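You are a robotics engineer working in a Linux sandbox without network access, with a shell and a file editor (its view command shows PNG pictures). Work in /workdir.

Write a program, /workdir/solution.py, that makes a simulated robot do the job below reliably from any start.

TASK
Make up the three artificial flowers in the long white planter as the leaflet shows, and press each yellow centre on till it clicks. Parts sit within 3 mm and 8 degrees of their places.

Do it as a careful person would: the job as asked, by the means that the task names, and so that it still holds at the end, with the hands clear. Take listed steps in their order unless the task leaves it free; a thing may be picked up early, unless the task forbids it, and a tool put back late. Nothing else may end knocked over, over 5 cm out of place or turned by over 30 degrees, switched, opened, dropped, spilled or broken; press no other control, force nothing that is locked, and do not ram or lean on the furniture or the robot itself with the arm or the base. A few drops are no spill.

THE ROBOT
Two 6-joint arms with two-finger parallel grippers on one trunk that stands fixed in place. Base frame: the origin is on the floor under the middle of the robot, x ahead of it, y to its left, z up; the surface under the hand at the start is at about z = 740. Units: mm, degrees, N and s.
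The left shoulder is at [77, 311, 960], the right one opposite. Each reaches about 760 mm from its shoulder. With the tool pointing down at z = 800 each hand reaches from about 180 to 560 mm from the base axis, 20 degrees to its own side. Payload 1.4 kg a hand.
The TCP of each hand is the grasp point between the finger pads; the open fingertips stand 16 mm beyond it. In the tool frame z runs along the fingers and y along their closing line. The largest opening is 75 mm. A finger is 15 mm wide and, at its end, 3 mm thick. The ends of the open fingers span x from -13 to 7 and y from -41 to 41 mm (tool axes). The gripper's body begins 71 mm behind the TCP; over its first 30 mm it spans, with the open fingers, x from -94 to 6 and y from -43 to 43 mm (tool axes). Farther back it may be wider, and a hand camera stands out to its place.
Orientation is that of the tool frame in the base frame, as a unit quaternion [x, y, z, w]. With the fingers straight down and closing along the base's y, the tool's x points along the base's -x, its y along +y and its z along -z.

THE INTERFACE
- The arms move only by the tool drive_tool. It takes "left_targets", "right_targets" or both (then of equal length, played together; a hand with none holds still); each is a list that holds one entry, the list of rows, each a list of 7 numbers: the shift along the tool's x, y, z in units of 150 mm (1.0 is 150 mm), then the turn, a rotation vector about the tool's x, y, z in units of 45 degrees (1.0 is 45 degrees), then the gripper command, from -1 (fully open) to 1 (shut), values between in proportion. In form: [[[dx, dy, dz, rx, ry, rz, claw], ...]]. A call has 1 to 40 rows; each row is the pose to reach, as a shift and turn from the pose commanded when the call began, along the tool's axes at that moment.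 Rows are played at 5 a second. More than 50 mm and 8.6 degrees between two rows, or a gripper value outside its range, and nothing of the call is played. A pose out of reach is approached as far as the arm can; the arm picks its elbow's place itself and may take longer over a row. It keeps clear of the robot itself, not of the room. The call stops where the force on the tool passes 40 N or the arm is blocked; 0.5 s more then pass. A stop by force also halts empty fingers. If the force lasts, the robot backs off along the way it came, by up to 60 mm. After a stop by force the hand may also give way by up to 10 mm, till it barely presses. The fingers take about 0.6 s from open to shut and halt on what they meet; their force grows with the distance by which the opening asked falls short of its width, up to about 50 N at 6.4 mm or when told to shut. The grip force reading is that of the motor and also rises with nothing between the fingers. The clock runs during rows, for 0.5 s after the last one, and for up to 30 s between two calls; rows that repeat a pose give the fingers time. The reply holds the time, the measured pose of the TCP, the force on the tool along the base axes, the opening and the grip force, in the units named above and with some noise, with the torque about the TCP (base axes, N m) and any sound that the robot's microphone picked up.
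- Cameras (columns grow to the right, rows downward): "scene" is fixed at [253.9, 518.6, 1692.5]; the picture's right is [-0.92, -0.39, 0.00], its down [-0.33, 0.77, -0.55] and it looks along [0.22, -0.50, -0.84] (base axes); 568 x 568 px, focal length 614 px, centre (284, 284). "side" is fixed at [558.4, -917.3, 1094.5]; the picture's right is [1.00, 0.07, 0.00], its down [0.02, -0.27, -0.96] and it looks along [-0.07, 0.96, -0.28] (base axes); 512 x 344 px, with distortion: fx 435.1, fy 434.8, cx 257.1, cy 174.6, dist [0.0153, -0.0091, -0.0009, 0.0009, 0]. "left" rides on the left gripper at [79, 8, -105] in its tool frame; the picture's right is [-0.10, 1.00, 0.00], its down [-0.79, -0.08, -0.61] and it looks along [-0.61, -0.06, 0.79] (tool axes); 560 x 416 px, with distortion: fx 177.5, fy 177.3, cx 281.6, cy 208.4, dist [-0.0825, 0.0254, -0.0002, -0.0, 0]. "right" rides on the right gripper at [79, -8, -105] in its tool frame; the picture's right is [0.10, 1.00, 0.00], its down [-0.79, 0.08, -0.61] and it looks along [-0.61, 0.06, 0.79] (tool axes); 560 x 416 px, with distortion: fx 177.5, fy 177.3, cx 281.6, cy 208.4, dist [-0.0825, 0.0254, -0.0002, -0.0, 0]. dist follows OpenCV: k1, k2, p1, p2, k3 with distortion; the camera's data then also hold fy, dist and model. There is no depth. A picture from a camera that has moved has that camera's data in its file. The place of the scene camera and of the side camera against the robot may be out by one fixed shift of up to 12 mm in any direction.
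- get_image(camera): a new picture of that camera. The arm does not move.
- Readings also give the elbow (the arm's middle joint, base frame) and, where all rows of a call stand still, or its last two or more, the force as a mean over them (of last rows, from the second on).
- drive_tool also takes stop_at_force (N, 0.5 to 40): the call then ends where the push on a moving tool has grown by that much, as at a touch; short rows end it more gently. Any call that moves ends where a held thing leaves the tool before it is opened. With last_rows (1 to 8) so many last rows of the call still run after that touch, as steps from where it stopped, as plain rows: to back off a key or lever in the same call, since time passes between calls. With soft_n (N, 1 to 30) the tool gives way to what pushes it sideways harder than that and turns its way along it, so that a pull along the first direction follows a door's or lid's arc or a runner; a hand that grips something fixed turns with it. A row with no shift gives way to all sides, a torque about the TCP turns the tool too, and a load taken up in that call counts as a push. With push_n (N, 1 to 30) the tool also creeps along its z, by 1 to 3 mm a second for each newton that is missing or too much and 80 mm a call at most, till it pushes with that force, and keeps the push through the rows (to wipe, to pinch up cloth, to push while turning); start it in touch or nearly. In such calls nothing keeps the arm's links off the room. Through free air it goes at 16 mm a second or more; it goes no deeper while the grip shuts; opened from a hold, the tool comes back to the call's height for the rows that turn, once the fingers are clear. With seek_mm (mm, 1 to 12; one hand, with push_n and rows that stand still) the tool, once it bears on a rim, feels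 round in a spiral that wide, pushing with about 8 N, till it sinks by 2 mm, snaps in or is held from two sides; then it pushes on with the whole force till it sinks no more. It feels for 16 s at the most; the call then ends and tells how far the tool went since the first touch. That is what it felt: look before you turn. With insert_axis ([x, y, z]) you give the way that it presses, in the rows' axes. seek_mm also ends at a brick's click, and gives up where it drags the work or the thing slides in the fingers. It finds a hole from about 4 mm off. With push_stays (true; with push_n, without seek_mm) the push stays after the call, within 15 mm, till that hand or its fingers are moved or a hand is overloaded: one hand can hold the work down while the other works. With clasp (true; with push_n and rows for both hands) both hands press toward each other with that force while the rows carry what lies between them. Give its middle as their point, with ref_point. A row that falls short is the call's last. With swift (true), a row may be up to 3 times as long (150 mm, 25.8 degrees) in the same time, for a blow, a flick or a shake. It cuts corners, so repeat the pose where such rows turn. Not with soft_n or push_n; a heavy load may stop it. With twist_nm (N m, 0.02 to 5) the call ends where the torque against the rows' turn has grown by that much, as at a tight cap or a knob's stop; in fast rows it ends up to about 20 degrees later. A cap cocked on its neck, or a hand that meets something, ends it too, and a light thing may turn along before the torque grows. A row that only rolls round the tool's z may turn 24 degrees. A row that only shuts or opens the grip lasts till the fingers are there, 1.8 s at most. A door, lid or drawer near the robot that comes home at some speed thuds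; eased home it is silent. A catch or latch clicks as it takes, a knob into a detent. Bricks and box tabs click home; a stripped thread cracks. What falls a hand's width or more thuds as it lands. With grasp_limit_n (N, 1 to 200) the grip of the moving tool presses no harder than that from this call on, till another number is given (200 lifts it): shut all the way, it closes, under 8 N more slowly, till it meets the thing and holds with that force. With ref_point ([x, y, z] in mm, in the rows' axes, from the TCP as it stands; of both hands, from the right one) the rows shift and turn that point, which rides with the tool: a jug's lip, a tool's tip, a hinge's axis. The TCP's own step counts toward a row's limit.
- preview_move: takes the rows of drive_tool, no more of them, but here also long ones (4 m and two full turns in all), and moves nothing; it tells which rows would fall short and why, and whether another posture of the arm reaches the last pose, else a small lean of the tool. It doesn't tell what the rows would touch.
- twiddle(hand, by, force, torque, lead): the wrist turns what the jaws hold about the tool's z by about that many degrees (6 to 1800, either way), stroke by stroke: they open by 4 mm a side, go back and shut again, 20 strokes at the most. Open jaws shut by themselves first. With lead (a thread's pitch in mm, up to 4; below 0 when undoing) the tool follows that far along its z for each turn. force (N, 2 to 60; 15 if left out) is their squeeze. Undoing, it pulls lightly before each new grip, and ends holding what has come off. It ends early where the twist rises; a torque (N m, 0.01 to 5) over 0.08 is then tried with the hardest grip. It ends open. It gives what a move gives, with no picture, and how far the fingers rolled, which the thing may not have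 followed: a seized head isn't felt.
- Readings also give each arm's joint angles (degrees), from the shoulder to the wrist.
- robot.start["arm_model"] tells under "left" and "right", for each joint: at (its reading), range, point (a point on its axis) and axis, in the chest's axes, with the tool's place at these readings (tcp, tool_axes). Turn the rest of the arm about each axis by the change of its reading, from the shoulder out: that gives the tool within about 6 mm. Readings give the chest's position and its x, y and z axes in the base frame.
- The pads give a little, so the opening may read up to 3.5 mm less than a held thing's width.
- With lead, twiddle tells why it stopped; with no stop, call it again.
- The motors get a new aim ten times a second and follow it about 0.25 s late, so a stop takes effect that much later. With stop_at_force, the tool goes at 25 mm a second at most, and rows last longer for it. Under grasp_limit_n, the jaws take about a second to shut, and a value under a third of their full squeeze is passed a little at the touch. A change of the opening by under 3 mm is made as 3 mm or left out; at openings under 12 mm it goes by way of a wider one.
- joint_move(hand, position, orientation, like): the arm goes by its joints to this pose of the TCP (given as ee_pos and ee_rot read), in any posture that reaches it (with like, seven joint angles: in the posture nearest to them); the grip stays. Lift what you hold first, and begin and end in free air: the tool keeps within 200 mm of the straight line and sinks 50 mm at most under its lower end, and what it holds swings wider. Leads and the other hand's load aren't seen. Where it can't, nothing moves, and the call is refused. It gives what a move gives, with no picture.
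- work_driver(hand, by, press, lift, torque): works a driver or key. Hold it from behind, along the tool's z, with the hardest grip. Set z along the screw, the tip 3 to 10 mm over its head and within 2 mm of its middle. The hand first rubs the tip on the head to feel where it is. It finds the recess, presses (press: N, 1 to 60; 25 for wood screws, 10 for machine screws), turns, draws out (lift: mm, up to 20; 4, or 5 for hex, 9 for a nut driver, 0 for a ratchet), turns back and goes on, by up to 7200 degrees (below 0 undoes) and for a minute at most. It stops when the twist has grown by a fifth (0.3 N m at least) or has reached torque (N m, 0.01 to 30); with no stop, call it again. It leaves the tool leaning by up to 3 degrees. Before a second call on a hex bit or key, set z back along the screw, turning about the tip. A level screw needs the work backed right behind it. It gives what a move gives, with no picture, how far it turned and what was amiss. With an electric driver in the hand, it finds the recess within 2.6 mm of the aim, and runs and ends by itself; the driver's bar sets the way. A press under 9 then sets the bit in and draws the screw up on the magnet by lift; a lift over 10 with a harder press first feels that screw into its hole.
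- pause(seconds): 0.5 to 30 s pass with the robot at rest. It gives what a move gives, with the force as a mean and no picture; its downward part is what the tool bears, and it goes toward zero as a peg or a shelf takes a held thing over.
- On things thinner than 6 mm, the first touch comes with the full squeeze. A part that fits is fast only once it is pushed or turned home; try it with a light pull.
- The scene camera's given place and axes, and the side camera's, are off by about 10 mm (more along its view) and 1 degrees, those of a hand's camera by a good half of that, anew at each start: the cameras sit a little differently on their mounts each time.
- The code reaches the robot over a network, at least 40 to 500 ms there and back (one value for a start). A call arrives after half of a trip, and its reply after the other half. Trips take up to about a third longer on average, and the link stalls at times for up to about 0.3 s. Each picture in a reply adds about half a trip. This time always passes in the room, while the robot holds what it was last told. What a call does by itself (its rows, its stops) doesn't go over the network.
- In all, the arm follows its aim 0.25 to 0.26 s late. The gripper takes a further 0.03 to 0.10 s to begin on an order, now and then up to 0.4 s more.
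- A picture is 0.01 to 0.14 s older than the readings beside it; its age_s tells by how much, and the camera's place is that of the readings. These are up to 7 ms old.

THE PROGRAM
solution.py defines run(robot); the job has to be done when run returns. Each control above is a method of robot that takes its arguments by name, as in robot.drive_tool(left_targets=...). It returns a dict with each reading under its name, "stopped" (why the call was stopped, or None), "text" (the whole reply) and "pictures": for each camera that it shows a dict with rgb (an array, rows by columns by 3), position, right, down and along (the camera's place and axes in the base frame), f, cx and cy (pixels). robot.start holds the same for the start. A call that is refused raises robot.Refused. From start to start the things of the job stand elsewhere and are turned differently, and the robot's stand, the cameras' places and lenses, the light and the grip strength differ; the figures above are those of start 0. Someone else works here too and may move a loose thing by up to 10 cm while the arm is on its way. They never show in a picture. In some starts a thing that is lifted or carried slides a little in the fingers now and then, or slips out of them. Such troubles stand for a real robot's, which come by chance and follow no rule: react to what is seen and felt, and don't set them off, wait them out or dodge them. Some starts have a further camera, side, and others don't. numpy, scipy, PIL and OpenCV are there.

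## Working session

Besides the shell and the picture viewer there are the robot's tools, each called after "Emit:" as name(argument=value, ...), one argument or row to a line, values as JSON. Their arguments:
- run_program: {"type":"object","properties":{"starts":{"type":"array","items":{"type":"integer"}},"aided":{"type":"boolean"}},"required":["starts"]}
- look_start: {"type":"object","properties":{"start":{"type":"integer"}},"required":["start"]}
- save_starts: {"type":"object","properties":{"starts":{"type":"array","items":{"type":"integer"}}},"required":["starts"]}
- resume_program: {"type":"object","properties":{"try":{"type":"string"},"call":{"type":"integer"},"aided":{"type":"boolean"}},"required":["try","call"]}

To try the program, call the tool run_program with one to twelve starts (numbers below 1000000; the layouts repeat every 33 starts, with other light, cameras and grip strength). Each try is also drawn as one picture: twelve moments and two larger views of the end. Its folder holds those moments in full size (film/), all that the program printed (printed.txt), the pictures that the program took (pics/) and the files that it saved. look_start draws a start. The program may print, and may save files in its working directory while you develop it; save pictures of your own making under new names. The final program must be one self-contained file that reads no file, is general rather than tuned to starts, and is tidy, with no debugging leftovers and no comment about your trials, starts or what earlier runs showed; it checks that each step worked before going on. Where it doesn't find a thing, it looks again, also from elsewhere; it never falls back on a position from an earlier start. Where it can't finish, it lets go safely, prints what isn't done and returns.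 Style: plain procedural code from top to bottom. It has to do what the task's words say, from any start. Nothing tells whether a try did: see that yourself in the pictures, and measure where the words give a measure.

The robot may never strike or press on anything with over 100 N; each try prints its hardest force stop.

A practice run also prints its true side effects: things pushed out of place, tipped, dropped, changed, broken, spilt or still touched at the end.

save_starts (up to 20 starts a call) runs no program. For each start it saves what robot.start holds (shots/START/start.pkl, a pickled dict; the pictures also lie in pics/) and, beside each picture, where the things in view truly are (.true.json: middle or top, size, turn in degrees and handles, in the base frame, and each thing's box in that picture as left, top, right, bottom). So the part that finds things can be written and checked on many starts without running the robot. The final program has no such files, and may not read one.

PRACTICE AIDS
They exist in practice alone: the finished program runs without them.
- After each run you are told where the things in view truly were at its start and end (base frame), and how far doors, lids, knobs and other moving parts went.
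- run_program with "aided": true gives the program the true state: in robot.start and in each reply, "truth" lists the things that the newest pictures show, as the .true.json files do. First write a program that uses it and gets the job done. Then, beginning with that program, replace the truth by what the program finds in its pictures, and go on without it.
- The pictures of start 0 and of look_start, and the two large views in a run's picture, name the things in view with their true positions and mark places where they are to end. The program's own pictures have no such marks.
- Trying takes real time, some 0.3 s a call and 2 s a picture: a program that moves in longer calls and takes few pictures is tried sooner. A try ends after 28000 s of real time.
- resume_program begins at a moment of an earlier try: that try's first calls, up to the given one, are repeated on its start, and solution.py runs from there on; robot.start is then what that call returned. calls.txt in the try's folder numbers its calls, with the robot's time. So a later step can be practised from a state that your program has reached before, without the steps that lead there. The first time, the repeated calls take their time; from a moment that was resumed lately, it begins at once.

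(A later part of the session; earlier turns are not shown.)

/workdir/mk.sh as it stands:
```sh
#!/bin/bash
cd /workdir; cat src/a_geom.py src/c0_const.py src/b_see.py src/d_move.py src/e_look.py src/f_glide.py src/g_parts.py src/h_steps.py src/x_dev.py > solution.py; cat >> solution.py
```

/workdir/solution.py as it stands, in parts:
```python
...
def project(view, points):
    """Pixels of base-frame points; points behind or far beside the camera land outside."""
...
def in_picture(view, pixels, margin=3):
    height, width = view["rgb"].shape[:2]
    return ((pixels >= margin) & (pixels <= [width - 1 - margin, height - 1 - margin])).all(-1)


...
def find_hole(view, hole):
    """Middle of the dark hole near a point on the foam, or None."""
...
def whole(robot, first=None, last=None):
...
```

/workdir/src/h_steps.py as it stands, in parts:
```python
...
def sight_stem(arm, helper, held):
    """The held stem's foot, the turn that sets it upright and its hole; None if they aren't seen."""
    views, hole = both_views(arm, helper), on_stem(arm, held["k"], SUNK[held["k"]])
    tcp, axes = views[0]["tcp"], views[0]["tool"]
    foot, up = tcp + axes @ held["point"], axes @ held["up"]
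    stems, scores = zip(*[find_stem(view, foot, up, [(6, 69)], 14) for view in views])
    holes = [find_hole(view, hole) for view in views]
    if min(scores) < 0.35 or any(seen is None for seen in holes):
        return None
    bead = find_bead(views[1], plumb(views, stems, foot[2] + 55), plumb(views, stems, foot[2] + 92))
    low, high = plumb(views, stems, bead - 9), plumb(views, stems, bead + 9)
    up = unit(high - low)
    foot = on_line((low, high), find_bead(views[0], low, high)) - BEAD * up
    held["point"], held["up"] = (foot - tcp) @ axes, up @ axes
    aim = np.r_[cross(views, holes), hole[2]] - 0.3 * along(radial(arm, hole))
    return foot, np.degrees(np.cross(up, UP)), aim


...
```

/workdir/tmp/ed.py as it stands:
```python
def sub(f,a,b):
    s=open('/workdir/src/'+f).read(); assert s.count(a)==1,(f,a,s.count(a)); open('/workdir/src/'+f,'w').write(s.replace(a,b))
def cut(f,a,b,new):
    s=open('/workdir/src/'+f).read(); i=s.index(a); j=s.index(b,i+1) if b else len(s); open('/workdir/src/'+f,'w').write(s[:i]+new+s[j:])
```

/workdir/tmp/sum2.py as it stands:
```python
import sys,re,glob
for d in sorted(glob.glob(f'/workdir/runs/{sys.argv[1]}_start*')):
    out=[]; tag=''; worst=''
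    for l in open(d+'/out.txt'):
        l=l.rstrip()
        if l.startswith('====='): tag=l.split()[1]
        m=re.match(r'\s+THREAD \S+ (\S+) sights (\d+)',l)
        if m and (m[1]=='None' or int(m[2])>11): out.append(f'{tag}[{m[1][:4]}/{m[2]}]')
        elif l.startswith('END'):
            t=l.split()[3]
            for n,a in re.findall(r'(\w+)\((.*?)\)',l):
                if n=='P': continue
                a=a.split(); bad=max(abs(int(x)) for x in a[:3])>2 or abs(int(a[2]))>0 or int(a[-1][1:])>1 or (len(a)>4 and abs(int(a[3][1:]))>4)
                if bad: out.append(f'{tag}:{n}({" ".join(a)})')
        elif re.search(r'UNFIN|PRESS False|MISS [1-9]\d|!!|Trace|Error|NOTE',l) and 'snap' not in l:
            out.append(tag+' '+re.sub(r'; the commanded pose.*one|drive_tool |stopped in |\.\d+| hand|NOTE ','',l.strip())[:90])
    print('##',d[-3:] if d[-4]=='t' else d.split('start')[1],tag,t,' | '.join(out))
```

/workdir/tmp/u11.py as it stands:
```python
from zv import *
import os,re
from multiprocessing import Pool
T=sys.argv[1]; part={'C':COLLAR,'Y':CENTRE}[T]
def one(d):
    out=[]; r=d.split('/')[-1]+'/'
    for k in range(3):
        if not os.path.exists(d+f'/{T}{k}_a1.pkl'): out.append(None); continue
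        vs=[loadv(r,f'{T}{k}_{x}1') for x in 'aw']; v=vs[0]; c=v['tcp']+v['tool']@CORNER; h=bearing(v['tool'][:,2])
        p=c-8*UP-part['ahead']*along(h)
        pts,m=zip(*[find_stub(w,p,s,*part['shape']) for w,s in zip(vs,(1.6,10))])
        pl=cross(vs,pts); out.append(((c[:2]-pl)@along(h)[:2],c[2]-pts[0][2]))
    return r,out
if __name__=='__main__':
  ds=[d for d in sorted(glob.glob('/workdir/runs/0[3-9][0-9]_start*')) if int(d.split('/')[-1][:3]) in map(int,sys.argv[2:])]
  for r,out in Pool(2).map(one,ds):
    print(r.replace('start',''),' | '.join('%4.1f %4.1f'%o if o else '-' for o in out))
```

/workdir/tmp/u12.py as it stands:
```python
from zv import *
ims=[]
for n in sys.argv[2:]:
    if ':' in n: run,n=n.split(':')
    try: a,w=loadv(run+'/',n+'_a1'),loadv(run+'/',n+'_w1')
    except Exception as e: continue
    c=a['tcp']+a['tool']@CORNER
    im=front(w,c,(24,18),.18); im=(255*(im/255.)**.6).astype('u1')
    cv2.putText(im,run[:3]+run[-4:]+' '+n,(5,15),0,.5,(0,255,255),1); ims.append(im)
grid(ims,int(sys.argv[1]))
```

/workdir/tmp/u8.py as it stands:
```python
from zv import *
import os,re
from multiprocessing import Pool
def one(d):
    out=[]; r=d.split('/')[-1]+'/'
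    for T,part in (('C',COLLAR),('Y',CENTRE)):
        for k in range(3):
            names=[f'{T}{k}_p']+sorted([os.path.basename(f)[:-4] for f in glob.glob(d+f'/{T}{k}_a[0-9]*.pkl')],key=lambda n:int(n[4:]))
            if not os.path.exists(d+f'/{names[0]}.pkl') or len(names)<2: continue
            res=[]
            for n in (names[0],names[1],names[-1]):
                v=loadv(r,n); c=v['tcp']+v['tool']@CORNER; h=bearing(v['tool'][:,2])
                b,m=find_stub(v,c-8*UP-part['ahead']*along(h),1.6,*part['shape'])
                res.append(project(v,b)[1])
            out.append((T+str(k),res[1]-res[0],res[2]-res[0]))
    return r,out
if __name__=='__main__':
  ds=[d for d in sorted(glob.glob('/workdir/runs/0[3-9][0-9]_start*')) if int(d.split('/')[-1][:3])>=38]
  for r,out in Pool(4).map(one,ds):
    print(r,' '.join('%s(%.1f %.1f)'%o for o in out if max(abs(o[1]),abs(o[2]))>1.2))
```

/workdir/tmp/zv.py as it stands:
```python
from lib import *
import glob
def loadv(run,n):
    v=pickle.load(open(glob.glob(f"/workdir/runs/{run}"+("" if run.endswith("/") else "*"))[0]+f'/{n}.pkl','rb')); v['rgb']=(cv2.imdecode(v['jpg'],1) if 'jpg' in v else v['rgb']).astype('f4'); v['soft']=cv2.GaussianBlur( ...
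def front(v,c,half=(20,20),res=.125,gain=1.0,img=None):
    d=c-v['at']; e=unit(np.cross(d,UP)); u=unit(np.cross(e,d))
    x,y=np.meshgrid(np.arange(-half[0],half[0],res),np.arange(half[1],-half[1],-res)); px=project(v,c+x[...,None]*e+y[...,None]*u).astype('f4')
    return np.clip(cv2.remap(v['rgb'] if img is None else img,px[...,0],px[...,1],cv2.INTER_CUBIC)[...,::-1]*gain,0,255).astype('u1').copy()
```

View /workdir/tmp/v.png

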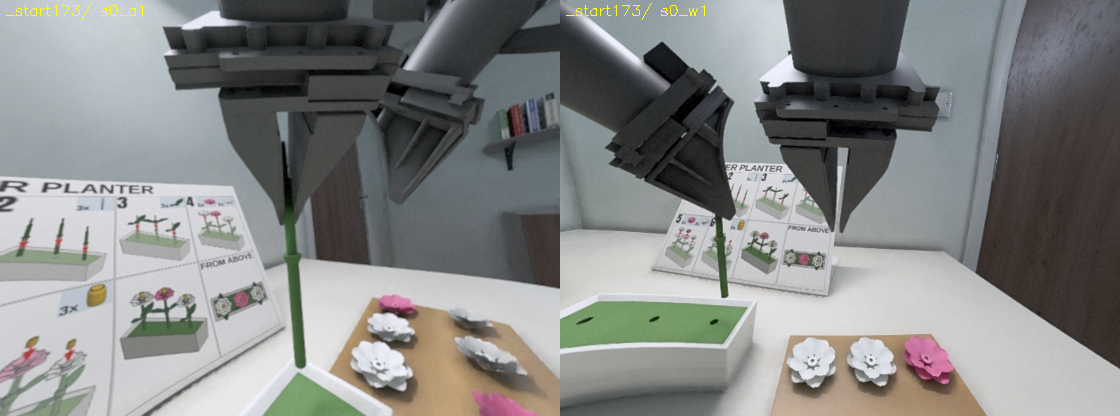

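```bash
cd /workdir/tmp; python - <<'E'
from ed import *
sub('h_steps.py','''    holes = [find_hole(view, hole) for view in views]
''','''    holes = [find_hole(view, hole) if in_picture(view, project(view, hole), 1) else hole for view in views]
''')
E
cd ..; ./mk.sh <<'E'
def run(robot): whole(robot, last="C2")
E
python -m py_compile solution.py
```

```text
(no output)
```

Emit:
run_program(
  starts=[150,158,165,167,169,172,173,174],
  aided=true,
)

```text
start 150: the program ran to its end; ended at 471 s after 310 calls; force stops 0; side effects: none; picture: runs/043_start150/film.png
truly, at the start (base frame, mm): flower planter middle [540.0, -60.0, 770.0], turned -81.0 degrees; flower stem middle [628.0, 358.0, 819.0], turned 102.0 degrees; leaf collar middle [559.0, 344.0, 772.0], turned 12.0 degrees; large petal ring middle [581.0, -313.0, 756.0], turned 89.0 degrees; small petal ring middle [494.0, -382.0, 757.0], turned 89.0 degrees; flower stem middle [642.0, 290.0, 819.0], turned 102.0 degrees; leaf collar middle [573.0, 275.0, 772.0], turned 12.0 degrees; large petal ring middle [579.0, -383.0, 756.0], turned 89.0 degrees; small petal ring middle [497.0, -242.0, 757.0], turned 89.0 degrees; flower stem middle [656.0, 221.0, 819.0], turned 102.0 degrees; leaf collar middle [587.0, 207.0, 772.0], turned 12.0 degrees; large petal ring middle [582.0, -243.0, 756.0], turned 89.0 degrees; small petal ring middle [496.0, -312.0, 757.0], turned 89.0 degrees; flower centre middle [492.0, 330.0, 770.0], turned 102.0 degrees; flower centre middle [507.0, 262.0, 770.0], turned 102.0 degrees; flower centre middle [521.0, 193.0, 770.0], turned 102.0 degrees
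truly, at the end (base frame, mm): flower planter middle [541.0, -60.0, 770.0], turned -82.0 degrees; flower stem middle [531.0, 9.0, 829.0], turned 67.0 degrees; leaf collar middle [531.0, 9.0, 839.0], turned 9.0 degrees; large petal ring middle [581.0, -313.0, 756.0], turned 89.0 degrees; small petal ring middle [494.0, -382.0, 757.0], turned 89.0 degrees; flower stem middle [541.0, -60.0, 849.0], turned 66.0 degrees; leaf collar middle [541.0, -60.0, 859.0], turned -46.0 degrees; large petal ring middle [579.0, -383.0, 756.0], turned 89.0 degrees; small petal ring middle [497.0, -242.0, 757.0], turned 89.0 degrees; flower stem middle [551.0, -130.0, 829.0], turned 67.0 degrees; leaf collar middle [551.0, -129.0, 839.0], turned 9.0 degrees; large petal ring middle [582.0, -243.0, 756.0], turned 89.0 degrees; small petal ring middle [496.0, -312.0, 757.0], turned 89.0 degrees; flower centre middle [492.0, 331.0, 770.0], turned 102.0 degrees; flower centre middle [506.0, 262.0, 770.0], turned 102.0 degrees; flower centre middle [520.0, 193.0, 770.0], turned 102.0 degrees

start 158: the program ran to its end; ended at 415 s after 278 calls; force stops 0; side effects: none; picture: runs/043_start158/film.png
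truly, at the start (base frame, mm): flower planter middle [536.0, -49.0, 770.0], turned -89.0 degrees; flower stem middle [665.0, 352.0, 819.0], turned 66.0 degrees; leaf collar middle [601.0, 381.0, 772.0], turned -24.0 degrees; large petal ring middle [568.0, -322.0, 756.0], turned 98.0 degrees; small petal ring middle [493.0, -404.0, 757.0], turned 98.0 degrees; flower stem middle [637.0, 288.0, 819.0], turned 66.0 degrees; leaf collar middle [573.0, 317.0, 772.0], turned -24.0 degrees; large petal ring middle [577.0, -392.0, 756.0], turned 98.0 degrees; small petal ring middle [475.0, -265.0, 757.0], turned 98.0 degrees; flower stem middle [608.0, 224.0, 819.0], turned 66.0 degrees; leaf collar middle [544.0, 253.0, 772.0], turned -24.0 degrees; large petal ring middle [559.0, -253.0, 756.0], turned 98.0 degrees; small petal ring middle [484.0, -334.0, 757.0], turned 98.0 degrees; flower centre middle [539.0, 409.0, 770.0], turned 66.0 degrees; flower centre middle [511.0, 345.0, 770.0], turned 66.0 degrees; flower centre middle [482.0, 281.0, 770.0], turned 66.0 degrees
truly, at the end (base frame, mm): flower planter middle [536.0, -49.0, 770.0], turned -89.0 degrees; flower stem middle [535.0, 21.0, 829.0], turned 30.0 degrees; leaf collar middle [535.0, 21.0, 839.0], turned 1.0 degrees; large petal ring middle [568.0, -322.0, 756.0], turned 98.0 degrees; small petal ring middle [493.0, -404.0, 757.0], turned 98.0 degrees; flower stem middle [536.0, -49.0, 849.0], turned 33.0 degrees; leaf collar middle [535.0, -48.0, 859.0], turned -55.0 degrees; large petal ring middle [577.0, -392.0, 756.0], turned 98.0 degrees; small petal ring middle [475.0, -265.0, 757.0], turned 98.0 degrees; flower stem middle [537.0, -119.0, 829.0], turned 30.0 degrees; leaf collar middle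 [537.0, -119.0, 839.0], turned 2.0 degrees; large petal ring middle [559.0, -253.0, 756.0], turned 98.0 degrees; small petal ring middle [484.0, -334.0, 757.0], turned 98.0 degrees; flower centre middle [539.0, 408.0, 770.0], turned 66.0 degrees; flower centre middle [510.0, 344.0, 770.0], turned 66.0 degrees; flower centre middle [482.0, 280.0, 770.0], turned 66.0 degrees

start 165: the program ran to its end; ended at 436 s after 295 calls; force stops 0; side effects: none; picture: runs/043_start165/film.png
truly, at the start (base frame, mm): flower planter middle [531.0, -54.0, 770.0], turned -84.0 degrees; flower stem middle [647.0, 336.0, 819.0], turned 60.0 degrees; leaf collar middle [587.0, 371.0, 772.0], turned -30.0 degrees; large petal ring middle [570.0, -323.0, 756.0], turned 93.0 degrees; small petal ring middle [489.0, -398.0, 757.0], turned 93.0 degrees; flower stem middle [612.0, 275.0, 819.0], turned 60.0 degrees; leaf collar middle [551.0, 310.0, 772.0], turned -30.0 degrees; large petal ring middle [574.0, -393.0, 756.0], turned 93.0 degrees; small petal ring middle [482.0, -258.0, 757.0], turned 93.0 degrees; flower stem middle [576.0, 215.0, 819.0], turned 60.0 degrees; leaf collar middle [516.0, 250.0, 772.0], turned -30.0 degrees; large petal ring middle [567.0, -253.0, 756.0], turned 93.0 degrees; small petal ring middle [485.0, -328.0, 757.0], turned 93.0 degrees; flower centre middle [528.0, 405.0, 770.0], turned 60.0 degrees; flower centre middle [493.0, 345.0, 770.0], turned 60.0 degrees; flower centre middle [457.0, 285.0, 770.0], turned 60.0 degrees
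truly, at the end (base frame, mm): flower planter middle [531.0, -54.0, 770.0], turned -84.0 degrees; flower stem middle [524.0, 16.0, 829.0], turned 23.0 degrees; leaf collar middle [525.0, 16.0, 839.0], turned 5.0 degrees; large petal ring middle [570.0, -323.0, 756.0], turned 93.0 degrees; small petal ring middle [489.0, -398.0, 757.0], turned 93.0 degrees; flower stem middle [531.0, -54.0, 849.0], turned 27.0 degrees; leaf collar middle [531.0, -53.0, 859.0], turned -49.0 degrees; large petal ring middle [574.0, -393.0, 756.0], turned 93.0 degrees; small petal ring middle [482.0, -258.0, 757.0], turned 93.0 degrees; flower stem middle [538.0, -123.0, 829.0], turned 30.0 degrees; leaf collar middle [538.0, -123.0, 839.0], turned 3.0 degrees; large petal ring middle [567.0, -253.0, 756.0], turned 93.0 degrees; small petal ring middle [485.0, -328.0, 757.0], turned 93.0 degrees; flower centre middle [528.0, 405.0, 770.0], turned 60.0 degrees; flower centre middle [493.0, 345.0, 770.0], turned 60.0 degrees; flower centre middle [457.0, 285.0, 770.0], turned 60.0 degrees

start 167: the program ran to its end; ended at 371 s after 303 calls; force stops 0; side effects: none; picture: runs/043_start167/film.png
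truly, at the start (base frame, mm): flower planter middle [533.0, -47.0, 770.0], turned -100.0 degrees; flower stem middle [608.0, 382.0, 819.0], turned 113.0 degrees; leaf collar middle [543.0, 354.0, 772.0], turned 23.0 degrees; large petal ring middle [549.0, -321.0, 756.0], turned 96.0 degrees; small petal ring middle [472.0, -400.0, 757.0], turned 96.0 degrees; flower stem middle [635.0, 317.0, 819.0], turned 113.0 degrees; leaf collar middle [570.0, 290.0, 772.0], turned 23.0 degrees; large petal ring middle [556.0, -391.0, 756.0], turned 96.0 degrees; small petal ring middle [458.0, -261.0, 757.0], turned 96.0 degrees; flower stem middle [662.0, 252.0, 819.0], turned 113.0 degrees; leaf collar middle [597.0, 225.0, 772.0], turned 23.0 degrees; large petal ring middle [542.0, -251.0, 756.0], turned 96.0 degrees; small petal ring middle [465.0, -330.0, 757.0], turned 96.0 degrees; flower centre middle [480.0, 328.0, 770.0], turned 113.0 degrees; flower centre middle [508.0, 263.0, 770.0], turned 113.0 degrees; flower centre middle [535.0, 199.0, 770.0], turned 113.0 degrees
truly, at the end (base frame, mm): flower planter middle [534.0, -47.0, 770.0], turned -100.0 degrees; flower stem middle [546.0, 22.0, 829.0], turned 71.0 degrees; leaf collar middle [546.0, 21.0, 839.0], turned -9.0 degrees; large petal ring middle [549.0, -321.0, 756.0], turned 96.0 degrees; small petal ring middle [472.0, -400.0, 757.0], turned 96.0 degrees; flower stem middle [534.0, -47.0, 849.0], turned 74.0 degrees; leaf collar middle [534.0, -47.0, 859.0], turned -65.0 degrees; large petal ring middle [556.0, -391.0, 756.0], turned 96.0 degrees; small petal ring middle [458.0, -261.0, 757.0], turned 96.0 degrees; flower stem middle [521.0, -116.0, 829.0], turned 71.0 degrees; leaf collar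 middle [522.0, -116.0, 839.0], turned -8.0 degrees; large petal ring middle [542.0, -251.0, 756.0], turned 96.0 degrees; small petal ring middle [465.0, -330.0, 757.0], turned 96.0 degrees; flower centre middle [480.0, 328.0, 770.0], turned 113.0 degrees; flower centre middle [507.0, 264.0, 770.0], turned 113.0 degrees; flower centre middle [534.0, 199.0, 770.0], turned 113.0 degrees

start 169: the program ran to its end; ended at 364 s after 302 calls; force stops 0; side effects: none; picture: runs/043_start169/film.png
truly, at the start (base frame, mm): flower planter middle [531.0, -31.0, 770.0], turned -93.0 degrees; flower stem middle [611.0, 378.0, 819.0], turned 94.0 degrees; leaf collar middle [541.0, 373.0, 772.0], turned 4.0 degrees; large petal ring middle [585.0, -309.0, 756.0], turned 90.0 degrees; small petal ring middle [500.0, -380.0, 757.0], turned 90.0 degrees; flower stem middle [616.0, 308.0, 819.0], turned 94.0 degrees; leaf collar middle [546.0, 303.0, 772.0], turned 4.0 degrees; large petal ring middle [585.0, -379.0, 756.0], turned 90.0 degrees; small petal ring middle [500.0, -240.0, 757.0], turned 90.0 degrees; flower stem middle [621.0, 238.0, 819.0], turned 94.0 degrees; leaf collar middle [551.0, 233.0, 772.0], turned 4.0 degrees; large petal ring middle [585.0, -239.0, 756.0], turned 90.0 degrees; small petal ring middle [500.0, -310.0, 757.0], turned 90.0 degrees; flower centre middle [473.0, 368.0, 770.0], turned 94.0 degrees; flower centre middle [478.0, 299.0, 770.0], turned 94.0 degrees; flower centre middle [483.0, 229.0, 770.0], turned 94.0 degrees
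truly, at the end (base frame, mm): flower planter middle [531.0, -31.0, 770.0], turned -93.0 degrees; flower stem middle [535.0, 38.0, 829.0], turned 53.0 degrees; leaf collar middle [534.0, 39.0, 839.0], turned -5.0 degrees; large petal ring middle [585.0, -309.0, 756.0], turned 90.0 degrees; small petal ring middle [500.0, -380.0, 757.0], turned 90.0 degrees; flower stem middle [531.0, -31.0, 849.0], turned 57.0 degrees; leaf collar middle [531.0, -31.0, 859.0], turned -57.0 degrees; large petal ring middle [585.0, -379.0, 756.0], turned 90.0 degrees; small petal ring middle [500.0, -240.0, 757.0], turned 90.0 degrees; flower stem middle [527.0, -101.0, 829.0], turned 56.0 degrees; leaf collar middle [528.0, -101.0, 839.0], turned -3.0 degrees; large petal ring middle [585.0, -239.0, 756.0], turned 90.0 degrees; small petal ring middle [500.0, -310.0, 757.0], turned 90.0 degrees; flower centre middle [473.0, 368.0, 770.0], turned 94.0 degrees; flower centre middle [478.0, 298.0, 770.0], turned 94.0 degrees; flower centre middle [483.0, 228.0, 770.0], turned 94.0 degrees

start 172: the program ran to its end; ended at 366 s after 278 calls; force stops 0; side effects: none; picture: runs/043_start172/film.png
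truly, at the start (base frame, mm): flower planter middle [515.0, -70.0, 770.0], turned -90.0 degrees; flower stem middle [637.0, 356.0, 819.0], turned 100.0 degrees; leaf collar middle [568.0, 344.0, 772.0], turned 10.0 degrees; large petal ring middle [576.0, -323.0, 756.0], turned 92.0 degrees; small petal ring middle [494.0, -397.0, 757.0], turned 92.0 degrees; flower stem middle [649.0, 288.0, 819.0], turned 100.0 degrees; leaf collar middle [580.0, 275.0, 772.0], turned 10.0 degrees; large petal ring middle [579.0, -393.0, 756.0], turned 92.0 degrees; small petal ring middle [489.0, -257.0, 757.0], turned 92.0 degrees; flower stem middle [661.0, 219.0, 819.0], turned 100.0 degrees; leaf collar middle [592.0, 206.0, 772.0], turned 10.0 degrees; large petal ring middle [574.0, -253.0, 756.0], turned 92.0 degrees; small petal ring middle [491.0, -327.0, 757.0], turned 92.0 degrees; flower centre middle [501.0, 333.0, 770.0], turned 100.0 degrees; flower centre middle [513.0, 264.0, 770.0], turned 100.0 degrees; flower centre middle [525.0, 195.0, 770.0], turned 100.0 degrees
truly, at the end (base frame, mm): flower planter middle [515.0, -70.0, 770.0], turned -90.0 degrees; flower stem middle [515.0, 0.0, 829.0], turned 64.0 degrees; leaf collar middle [515.0, 0.0, 839.0], turned 0.0 degrees; large petal ring middle [576.0, -323.0, 756.0], turned 92.0 degrees; small petal ring middle [494.0, -397.0, 757.0], turned 92.0 degrees; flower stem middle [515.0, -70.0, 849.0], turned 63.0 degrees; leaf collar middle [515.0, -70.0, 859.0], turned -55.0 degrees; large petal ring middle [579.0, -393.0, 756.0], turned 92.0 degrees; small petal ring middle [489.0, -257.0, 757.0], turned 92.0 degrees; flower stem middle [515.0, -140.0, 829.0], turned 60.0 degrees; leaf collar middle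 [515.0, -140.0, 839.0], turned 1.0 degrees; large petal ring middle [574.0, -253.0, 756.0], turned 92.0 degrees; small petal ring middle [491.0, -327.0, 757.0], turned 92.0 degrees; flower centre middle [500.0, 333.0, 770.0], turned 100.0 degrees; flower centre middle [512.0, 264.0, 770.0], turned 100.0 degrees; flower centre middle [524.0, 195.0, 770.0], turned 100.0 degrees

start 173: the program ran to its end; ended at 409 s after 320 calls; force stops 0; side effects: none; picture: runs/043_start173/film.png
truly, at the start (base frame, mm): flower planter middle [554.0, -67.0, 770.0], turned -87.0 degrees; flower stem middle [662.0, 363.0, 819.0], turned 69.0 degrees; leaf collar middle [597.0, 388.0, 772.0], turned -21.0 degrees; large petal ring middle [560.0, -324.0, 756.0], turned 94.0 degrees; small petal ring middle [480.0, -401.0, 757.0], turned 94.0 degrees; flower stem middle [637.0, 297.0, 819.0], turned 69.0 degrees; leaf collar middle [572.0, 323.0, 772.0], turned -21.0 degrees; large petal ring middle [565.0, -394.0, 756.0], turned 94.0 degrees; small petal ring middle [470.0, -261.0, 757.0], turned 94.0 degrees; flower stem middle [612.0, 232.0, 819.0], turned 69.0 degrees; leaf collar middle [546.0, 257.0, 772.0], turned -21.0 degrees; large petal ring middle [554.0, -254.0, 756.0], turned 94.0 degrees; small petal ring middle [475.0, -331.0, 757.0], turned 94.0 degrees; flower centre middle [534.0, 413.0, 770.0], turned 69.0 degrees; flower centre middle [508.0, 347.0, 770.0], turned 69.0 degrees; flower centre middle [483.0, 282.0, 770.0], turned 69.0 degrees
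truly, at the end (base frame, mm): flower planter middle [554.0, -67.0, 770.0], turned -87.0 degrees; flower stem middle [551.0, 3.0, 829.0], turned 33.0 degrees; leaf collar middle [551.0, 3.0, 839.0], turned 3.0 degrees; large petal ring middle [560.0, -324.0, 756.0], turned 94.0 degrees; small petal ring middle [480.0, -401.0, 757.0], turned 94.0 degrees; flower stem middle [554.0, -67.0, 849.0], turned 33.0 degrees; leaf collar middle [554.0, -66.0, 859.0], turned -52.0 degrees; large petal ring middle [565.0, -394.0, 756.0], turned 94.0 degrees; small petal ring middle [470.0, -261.0, 757.0], turned 94.0 degrees; flower stem middle [558.0, -137.0, 829.0], turned 37.0 degrees; leaf collar middle [558.0, -136.0, 839.0], turned 2.0 degrees; large petal ring middle [554.0, -254.0, 756.0], turned 94.0 degrees; small petal ring middle [475.0, -331.0, 757.0], turned 94.0 degrees; flower centre middle [533.0, 413.0, 770.0], turned 69.0 degrees; flower centre middle [508.0, 347.0, 770.0], turned 69.0 degrees; flower centre middle [482.0, 282.0, 770.0], turned 69.0 degrees

start 174: the program ran to its end; ended at 357 s after 292 calls; force stops 0; side effects: none; picture: runs/043_start174/film.png
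truly, at the start (base frame, mm): flower planter middle [520.0, -57.0, 770.0], turned -92.0 degrees; flower stem middle [623.0, 348.0, 819.0], turned 79.0 degrees; leaf collar middle [554.0, 361.0, 772.0], turned -11.0 degrees; large petal ring middle [576.0, -317.0, 756.0], turned 93.0 degrees; small petal ring middle [494.0, -391.0, 757.0], turned 93.0 degrees; flower stem middle [610.0, 279.0, 819.0], turned 79.0 degrees; leaf collar middle [541.0, 292.0, 772.0], turned -11.0 degrees; large petal ring middle [579.0, -387.0, 756.0], turned 93.0 degrees; small petal ring middle [488.0, -251.0, 757.0], turned 93.0 degrees; flower stem middle [597.0, 211.0, 819.0], turned 79.0 degrees; leaf collar middle [528.0, 223.0, 772.0], turned -11.0 degrees; large petal ring middle [573.0, -247.0, 756.0], turned 93.0 degrees; small petal ring middle [491.0, -321.0, 757.0], turned 93.0 degrees; flower centre middle [488.0, 374.0, 770.0], turned 79.0 degrees; flower centre middle [475.0, 305.0, 770.0], turned 79.0 degrees; flower centre middle [461.0, 236.0, 770.0], turned 79.0 degrees
truly, at the end (base frame, mm): flower planter middle [520.0, -57.0, 770.0], turned -92.0 degrees; flower stem middle [522.0, 12.0, 829.0], turned 42.0 degrees; leaf collar middle [522.0, 13.0, 839.0], turned -2.0 degrees; large petal ring middle [576.0, -317.0, 756.0], turned 93.0 degrees; small petal ring middle [494.0, -391.0, 757.0], turned 93.0 degrees; flower stem middle [520.0, -57.0, 849.0], turned 45.0 degrees; leaf collar middle [520.0, -57.0, 859.0], turned -57.0 degrees; large petal ring middle [579.0, -387.0, 756.0], turned 93.0 degrees; small petal ring middle [488.0, -251.0, 757.0], turned 93.0 degrees; flower stem middle [517.0, -127.0, 829.0], turned 49.0 degrees; leaf collar middle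 [517.0, -127.0, 839.0], turned -2.0 degrees; large petal ring middle [573.0, -247.0, 756.0], turned 93.0 degrees; small petal ring middle [491.0, -321.0, 757.0], turned 93.0 degrees; flower centre middle [487.0, 374.0, 770.0], turned 79.0 degrees; flower centre middle [474.0, 305.0, 770.0], turned 79.0 degrees; flower centre middle [461.0, 237.0, 770.0], turned 79.0 degrees
```

```bash
cd /workdir; python tmp/sum2.py 043 | cut -c1-300; grep -h -E "^  leaf|spun" runs/043*/out.txt | sed 's/np\.[a-z0-9]*//g; s/[(),]//g' | awk '{printf "%s/%.2f ", $2, $4}'; echo; cd tmp; sed -i 's/>=38\]/>=int(sys.argv[1])]/; s/c-8\*UP/c-part["stub"]*UP/' u8.py; python u8.py 43 | awk 'NF>1'; python u11.py C 43 | awk '{print $1,$3,$6,$9}' | tr '\n' '|'; python u12.py 6 043_start150:C0 C1 C2 043_start158:C0 C1 C2 043_start165:C0 C1 C2 043_start167:C0 C1 C2 043_start169:C0 C1 C2 043_start172:C0 C1 C2 043_start173:C0 C1 C2 043_start174:C0 C1 C2
```

```text
## 150 C2 464.0 s0 shift s0 left planter 21
## 158 C2 408.4 
## 165 C2 428.9 
## 167 C2 365.6 
## 169 C2 357.9 s0 shift s0 left planter 22
## 172 C2 360.4 
## 173 C2 402.3 s0 shift s0 left planter 26
## 174 C2 351.5 s0 shift s0 right planter 26
1/0.00 -3/0.00 3/0.00 2/0.00 -3/0.00 2/0.00 -7/0.08 -1/0.00 0/0.00 1/0.00 -2/0.00 1/0.00 0/0.00 0/0.00 0/0.00 0/0.00 -6/0.00 1/0.00 -1/0.00 -1/0.00 0/0.00 -3/0.00 1/0.00 2/0.00 
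043_start150/ C1(-4.8 -4.4)
043_start158/ C0(-4.0 -3.7) C2(-3.4 -3.1)
043_start167/ C1(-0.4 -3.5)
043_start172/ C1(-4.0 -3.8)
043_150/ 5.2 9.2 5.2|043_158/ 9.0 6.5 8.2|043_165/ 5.0 5.0 6.0|043_167/ 6.5 4.8 5.2|043_169/ 7.2 7.0 7.2|043_172/ 7.0 10.0 6.2|043_173/ 5.2 5.8 5.8|043_174/ 6.2 5.8 5.8|
```

View /workdir/tmp/v.png

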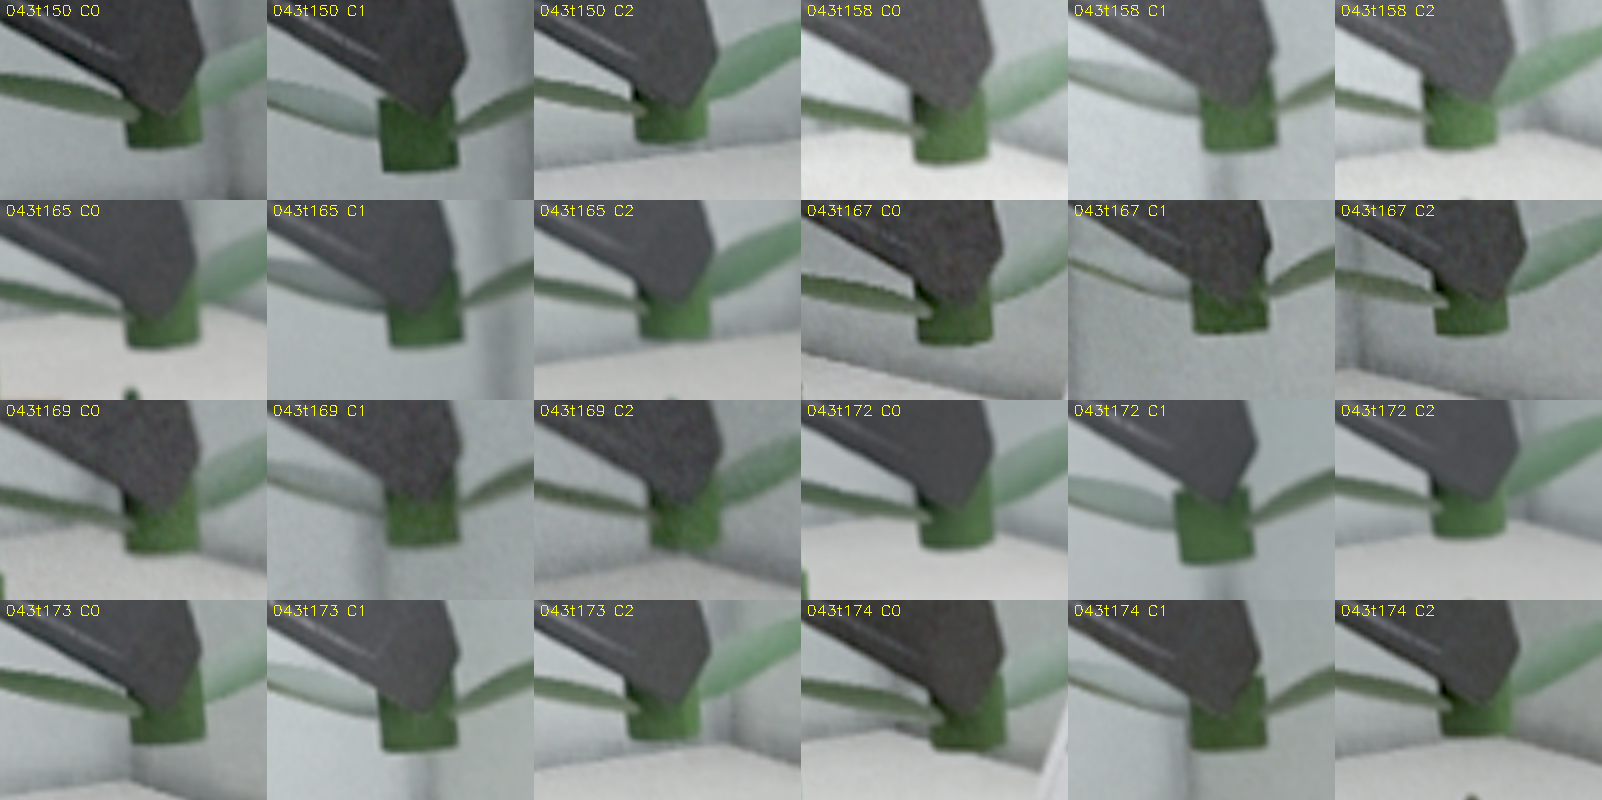

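```bash
cd /workdir; cp -r src src_043; ./mk.sh <<'E'
def run(robot): whole(robot)
E
python -m py_compile solution.py
```

```text
(no output)
```

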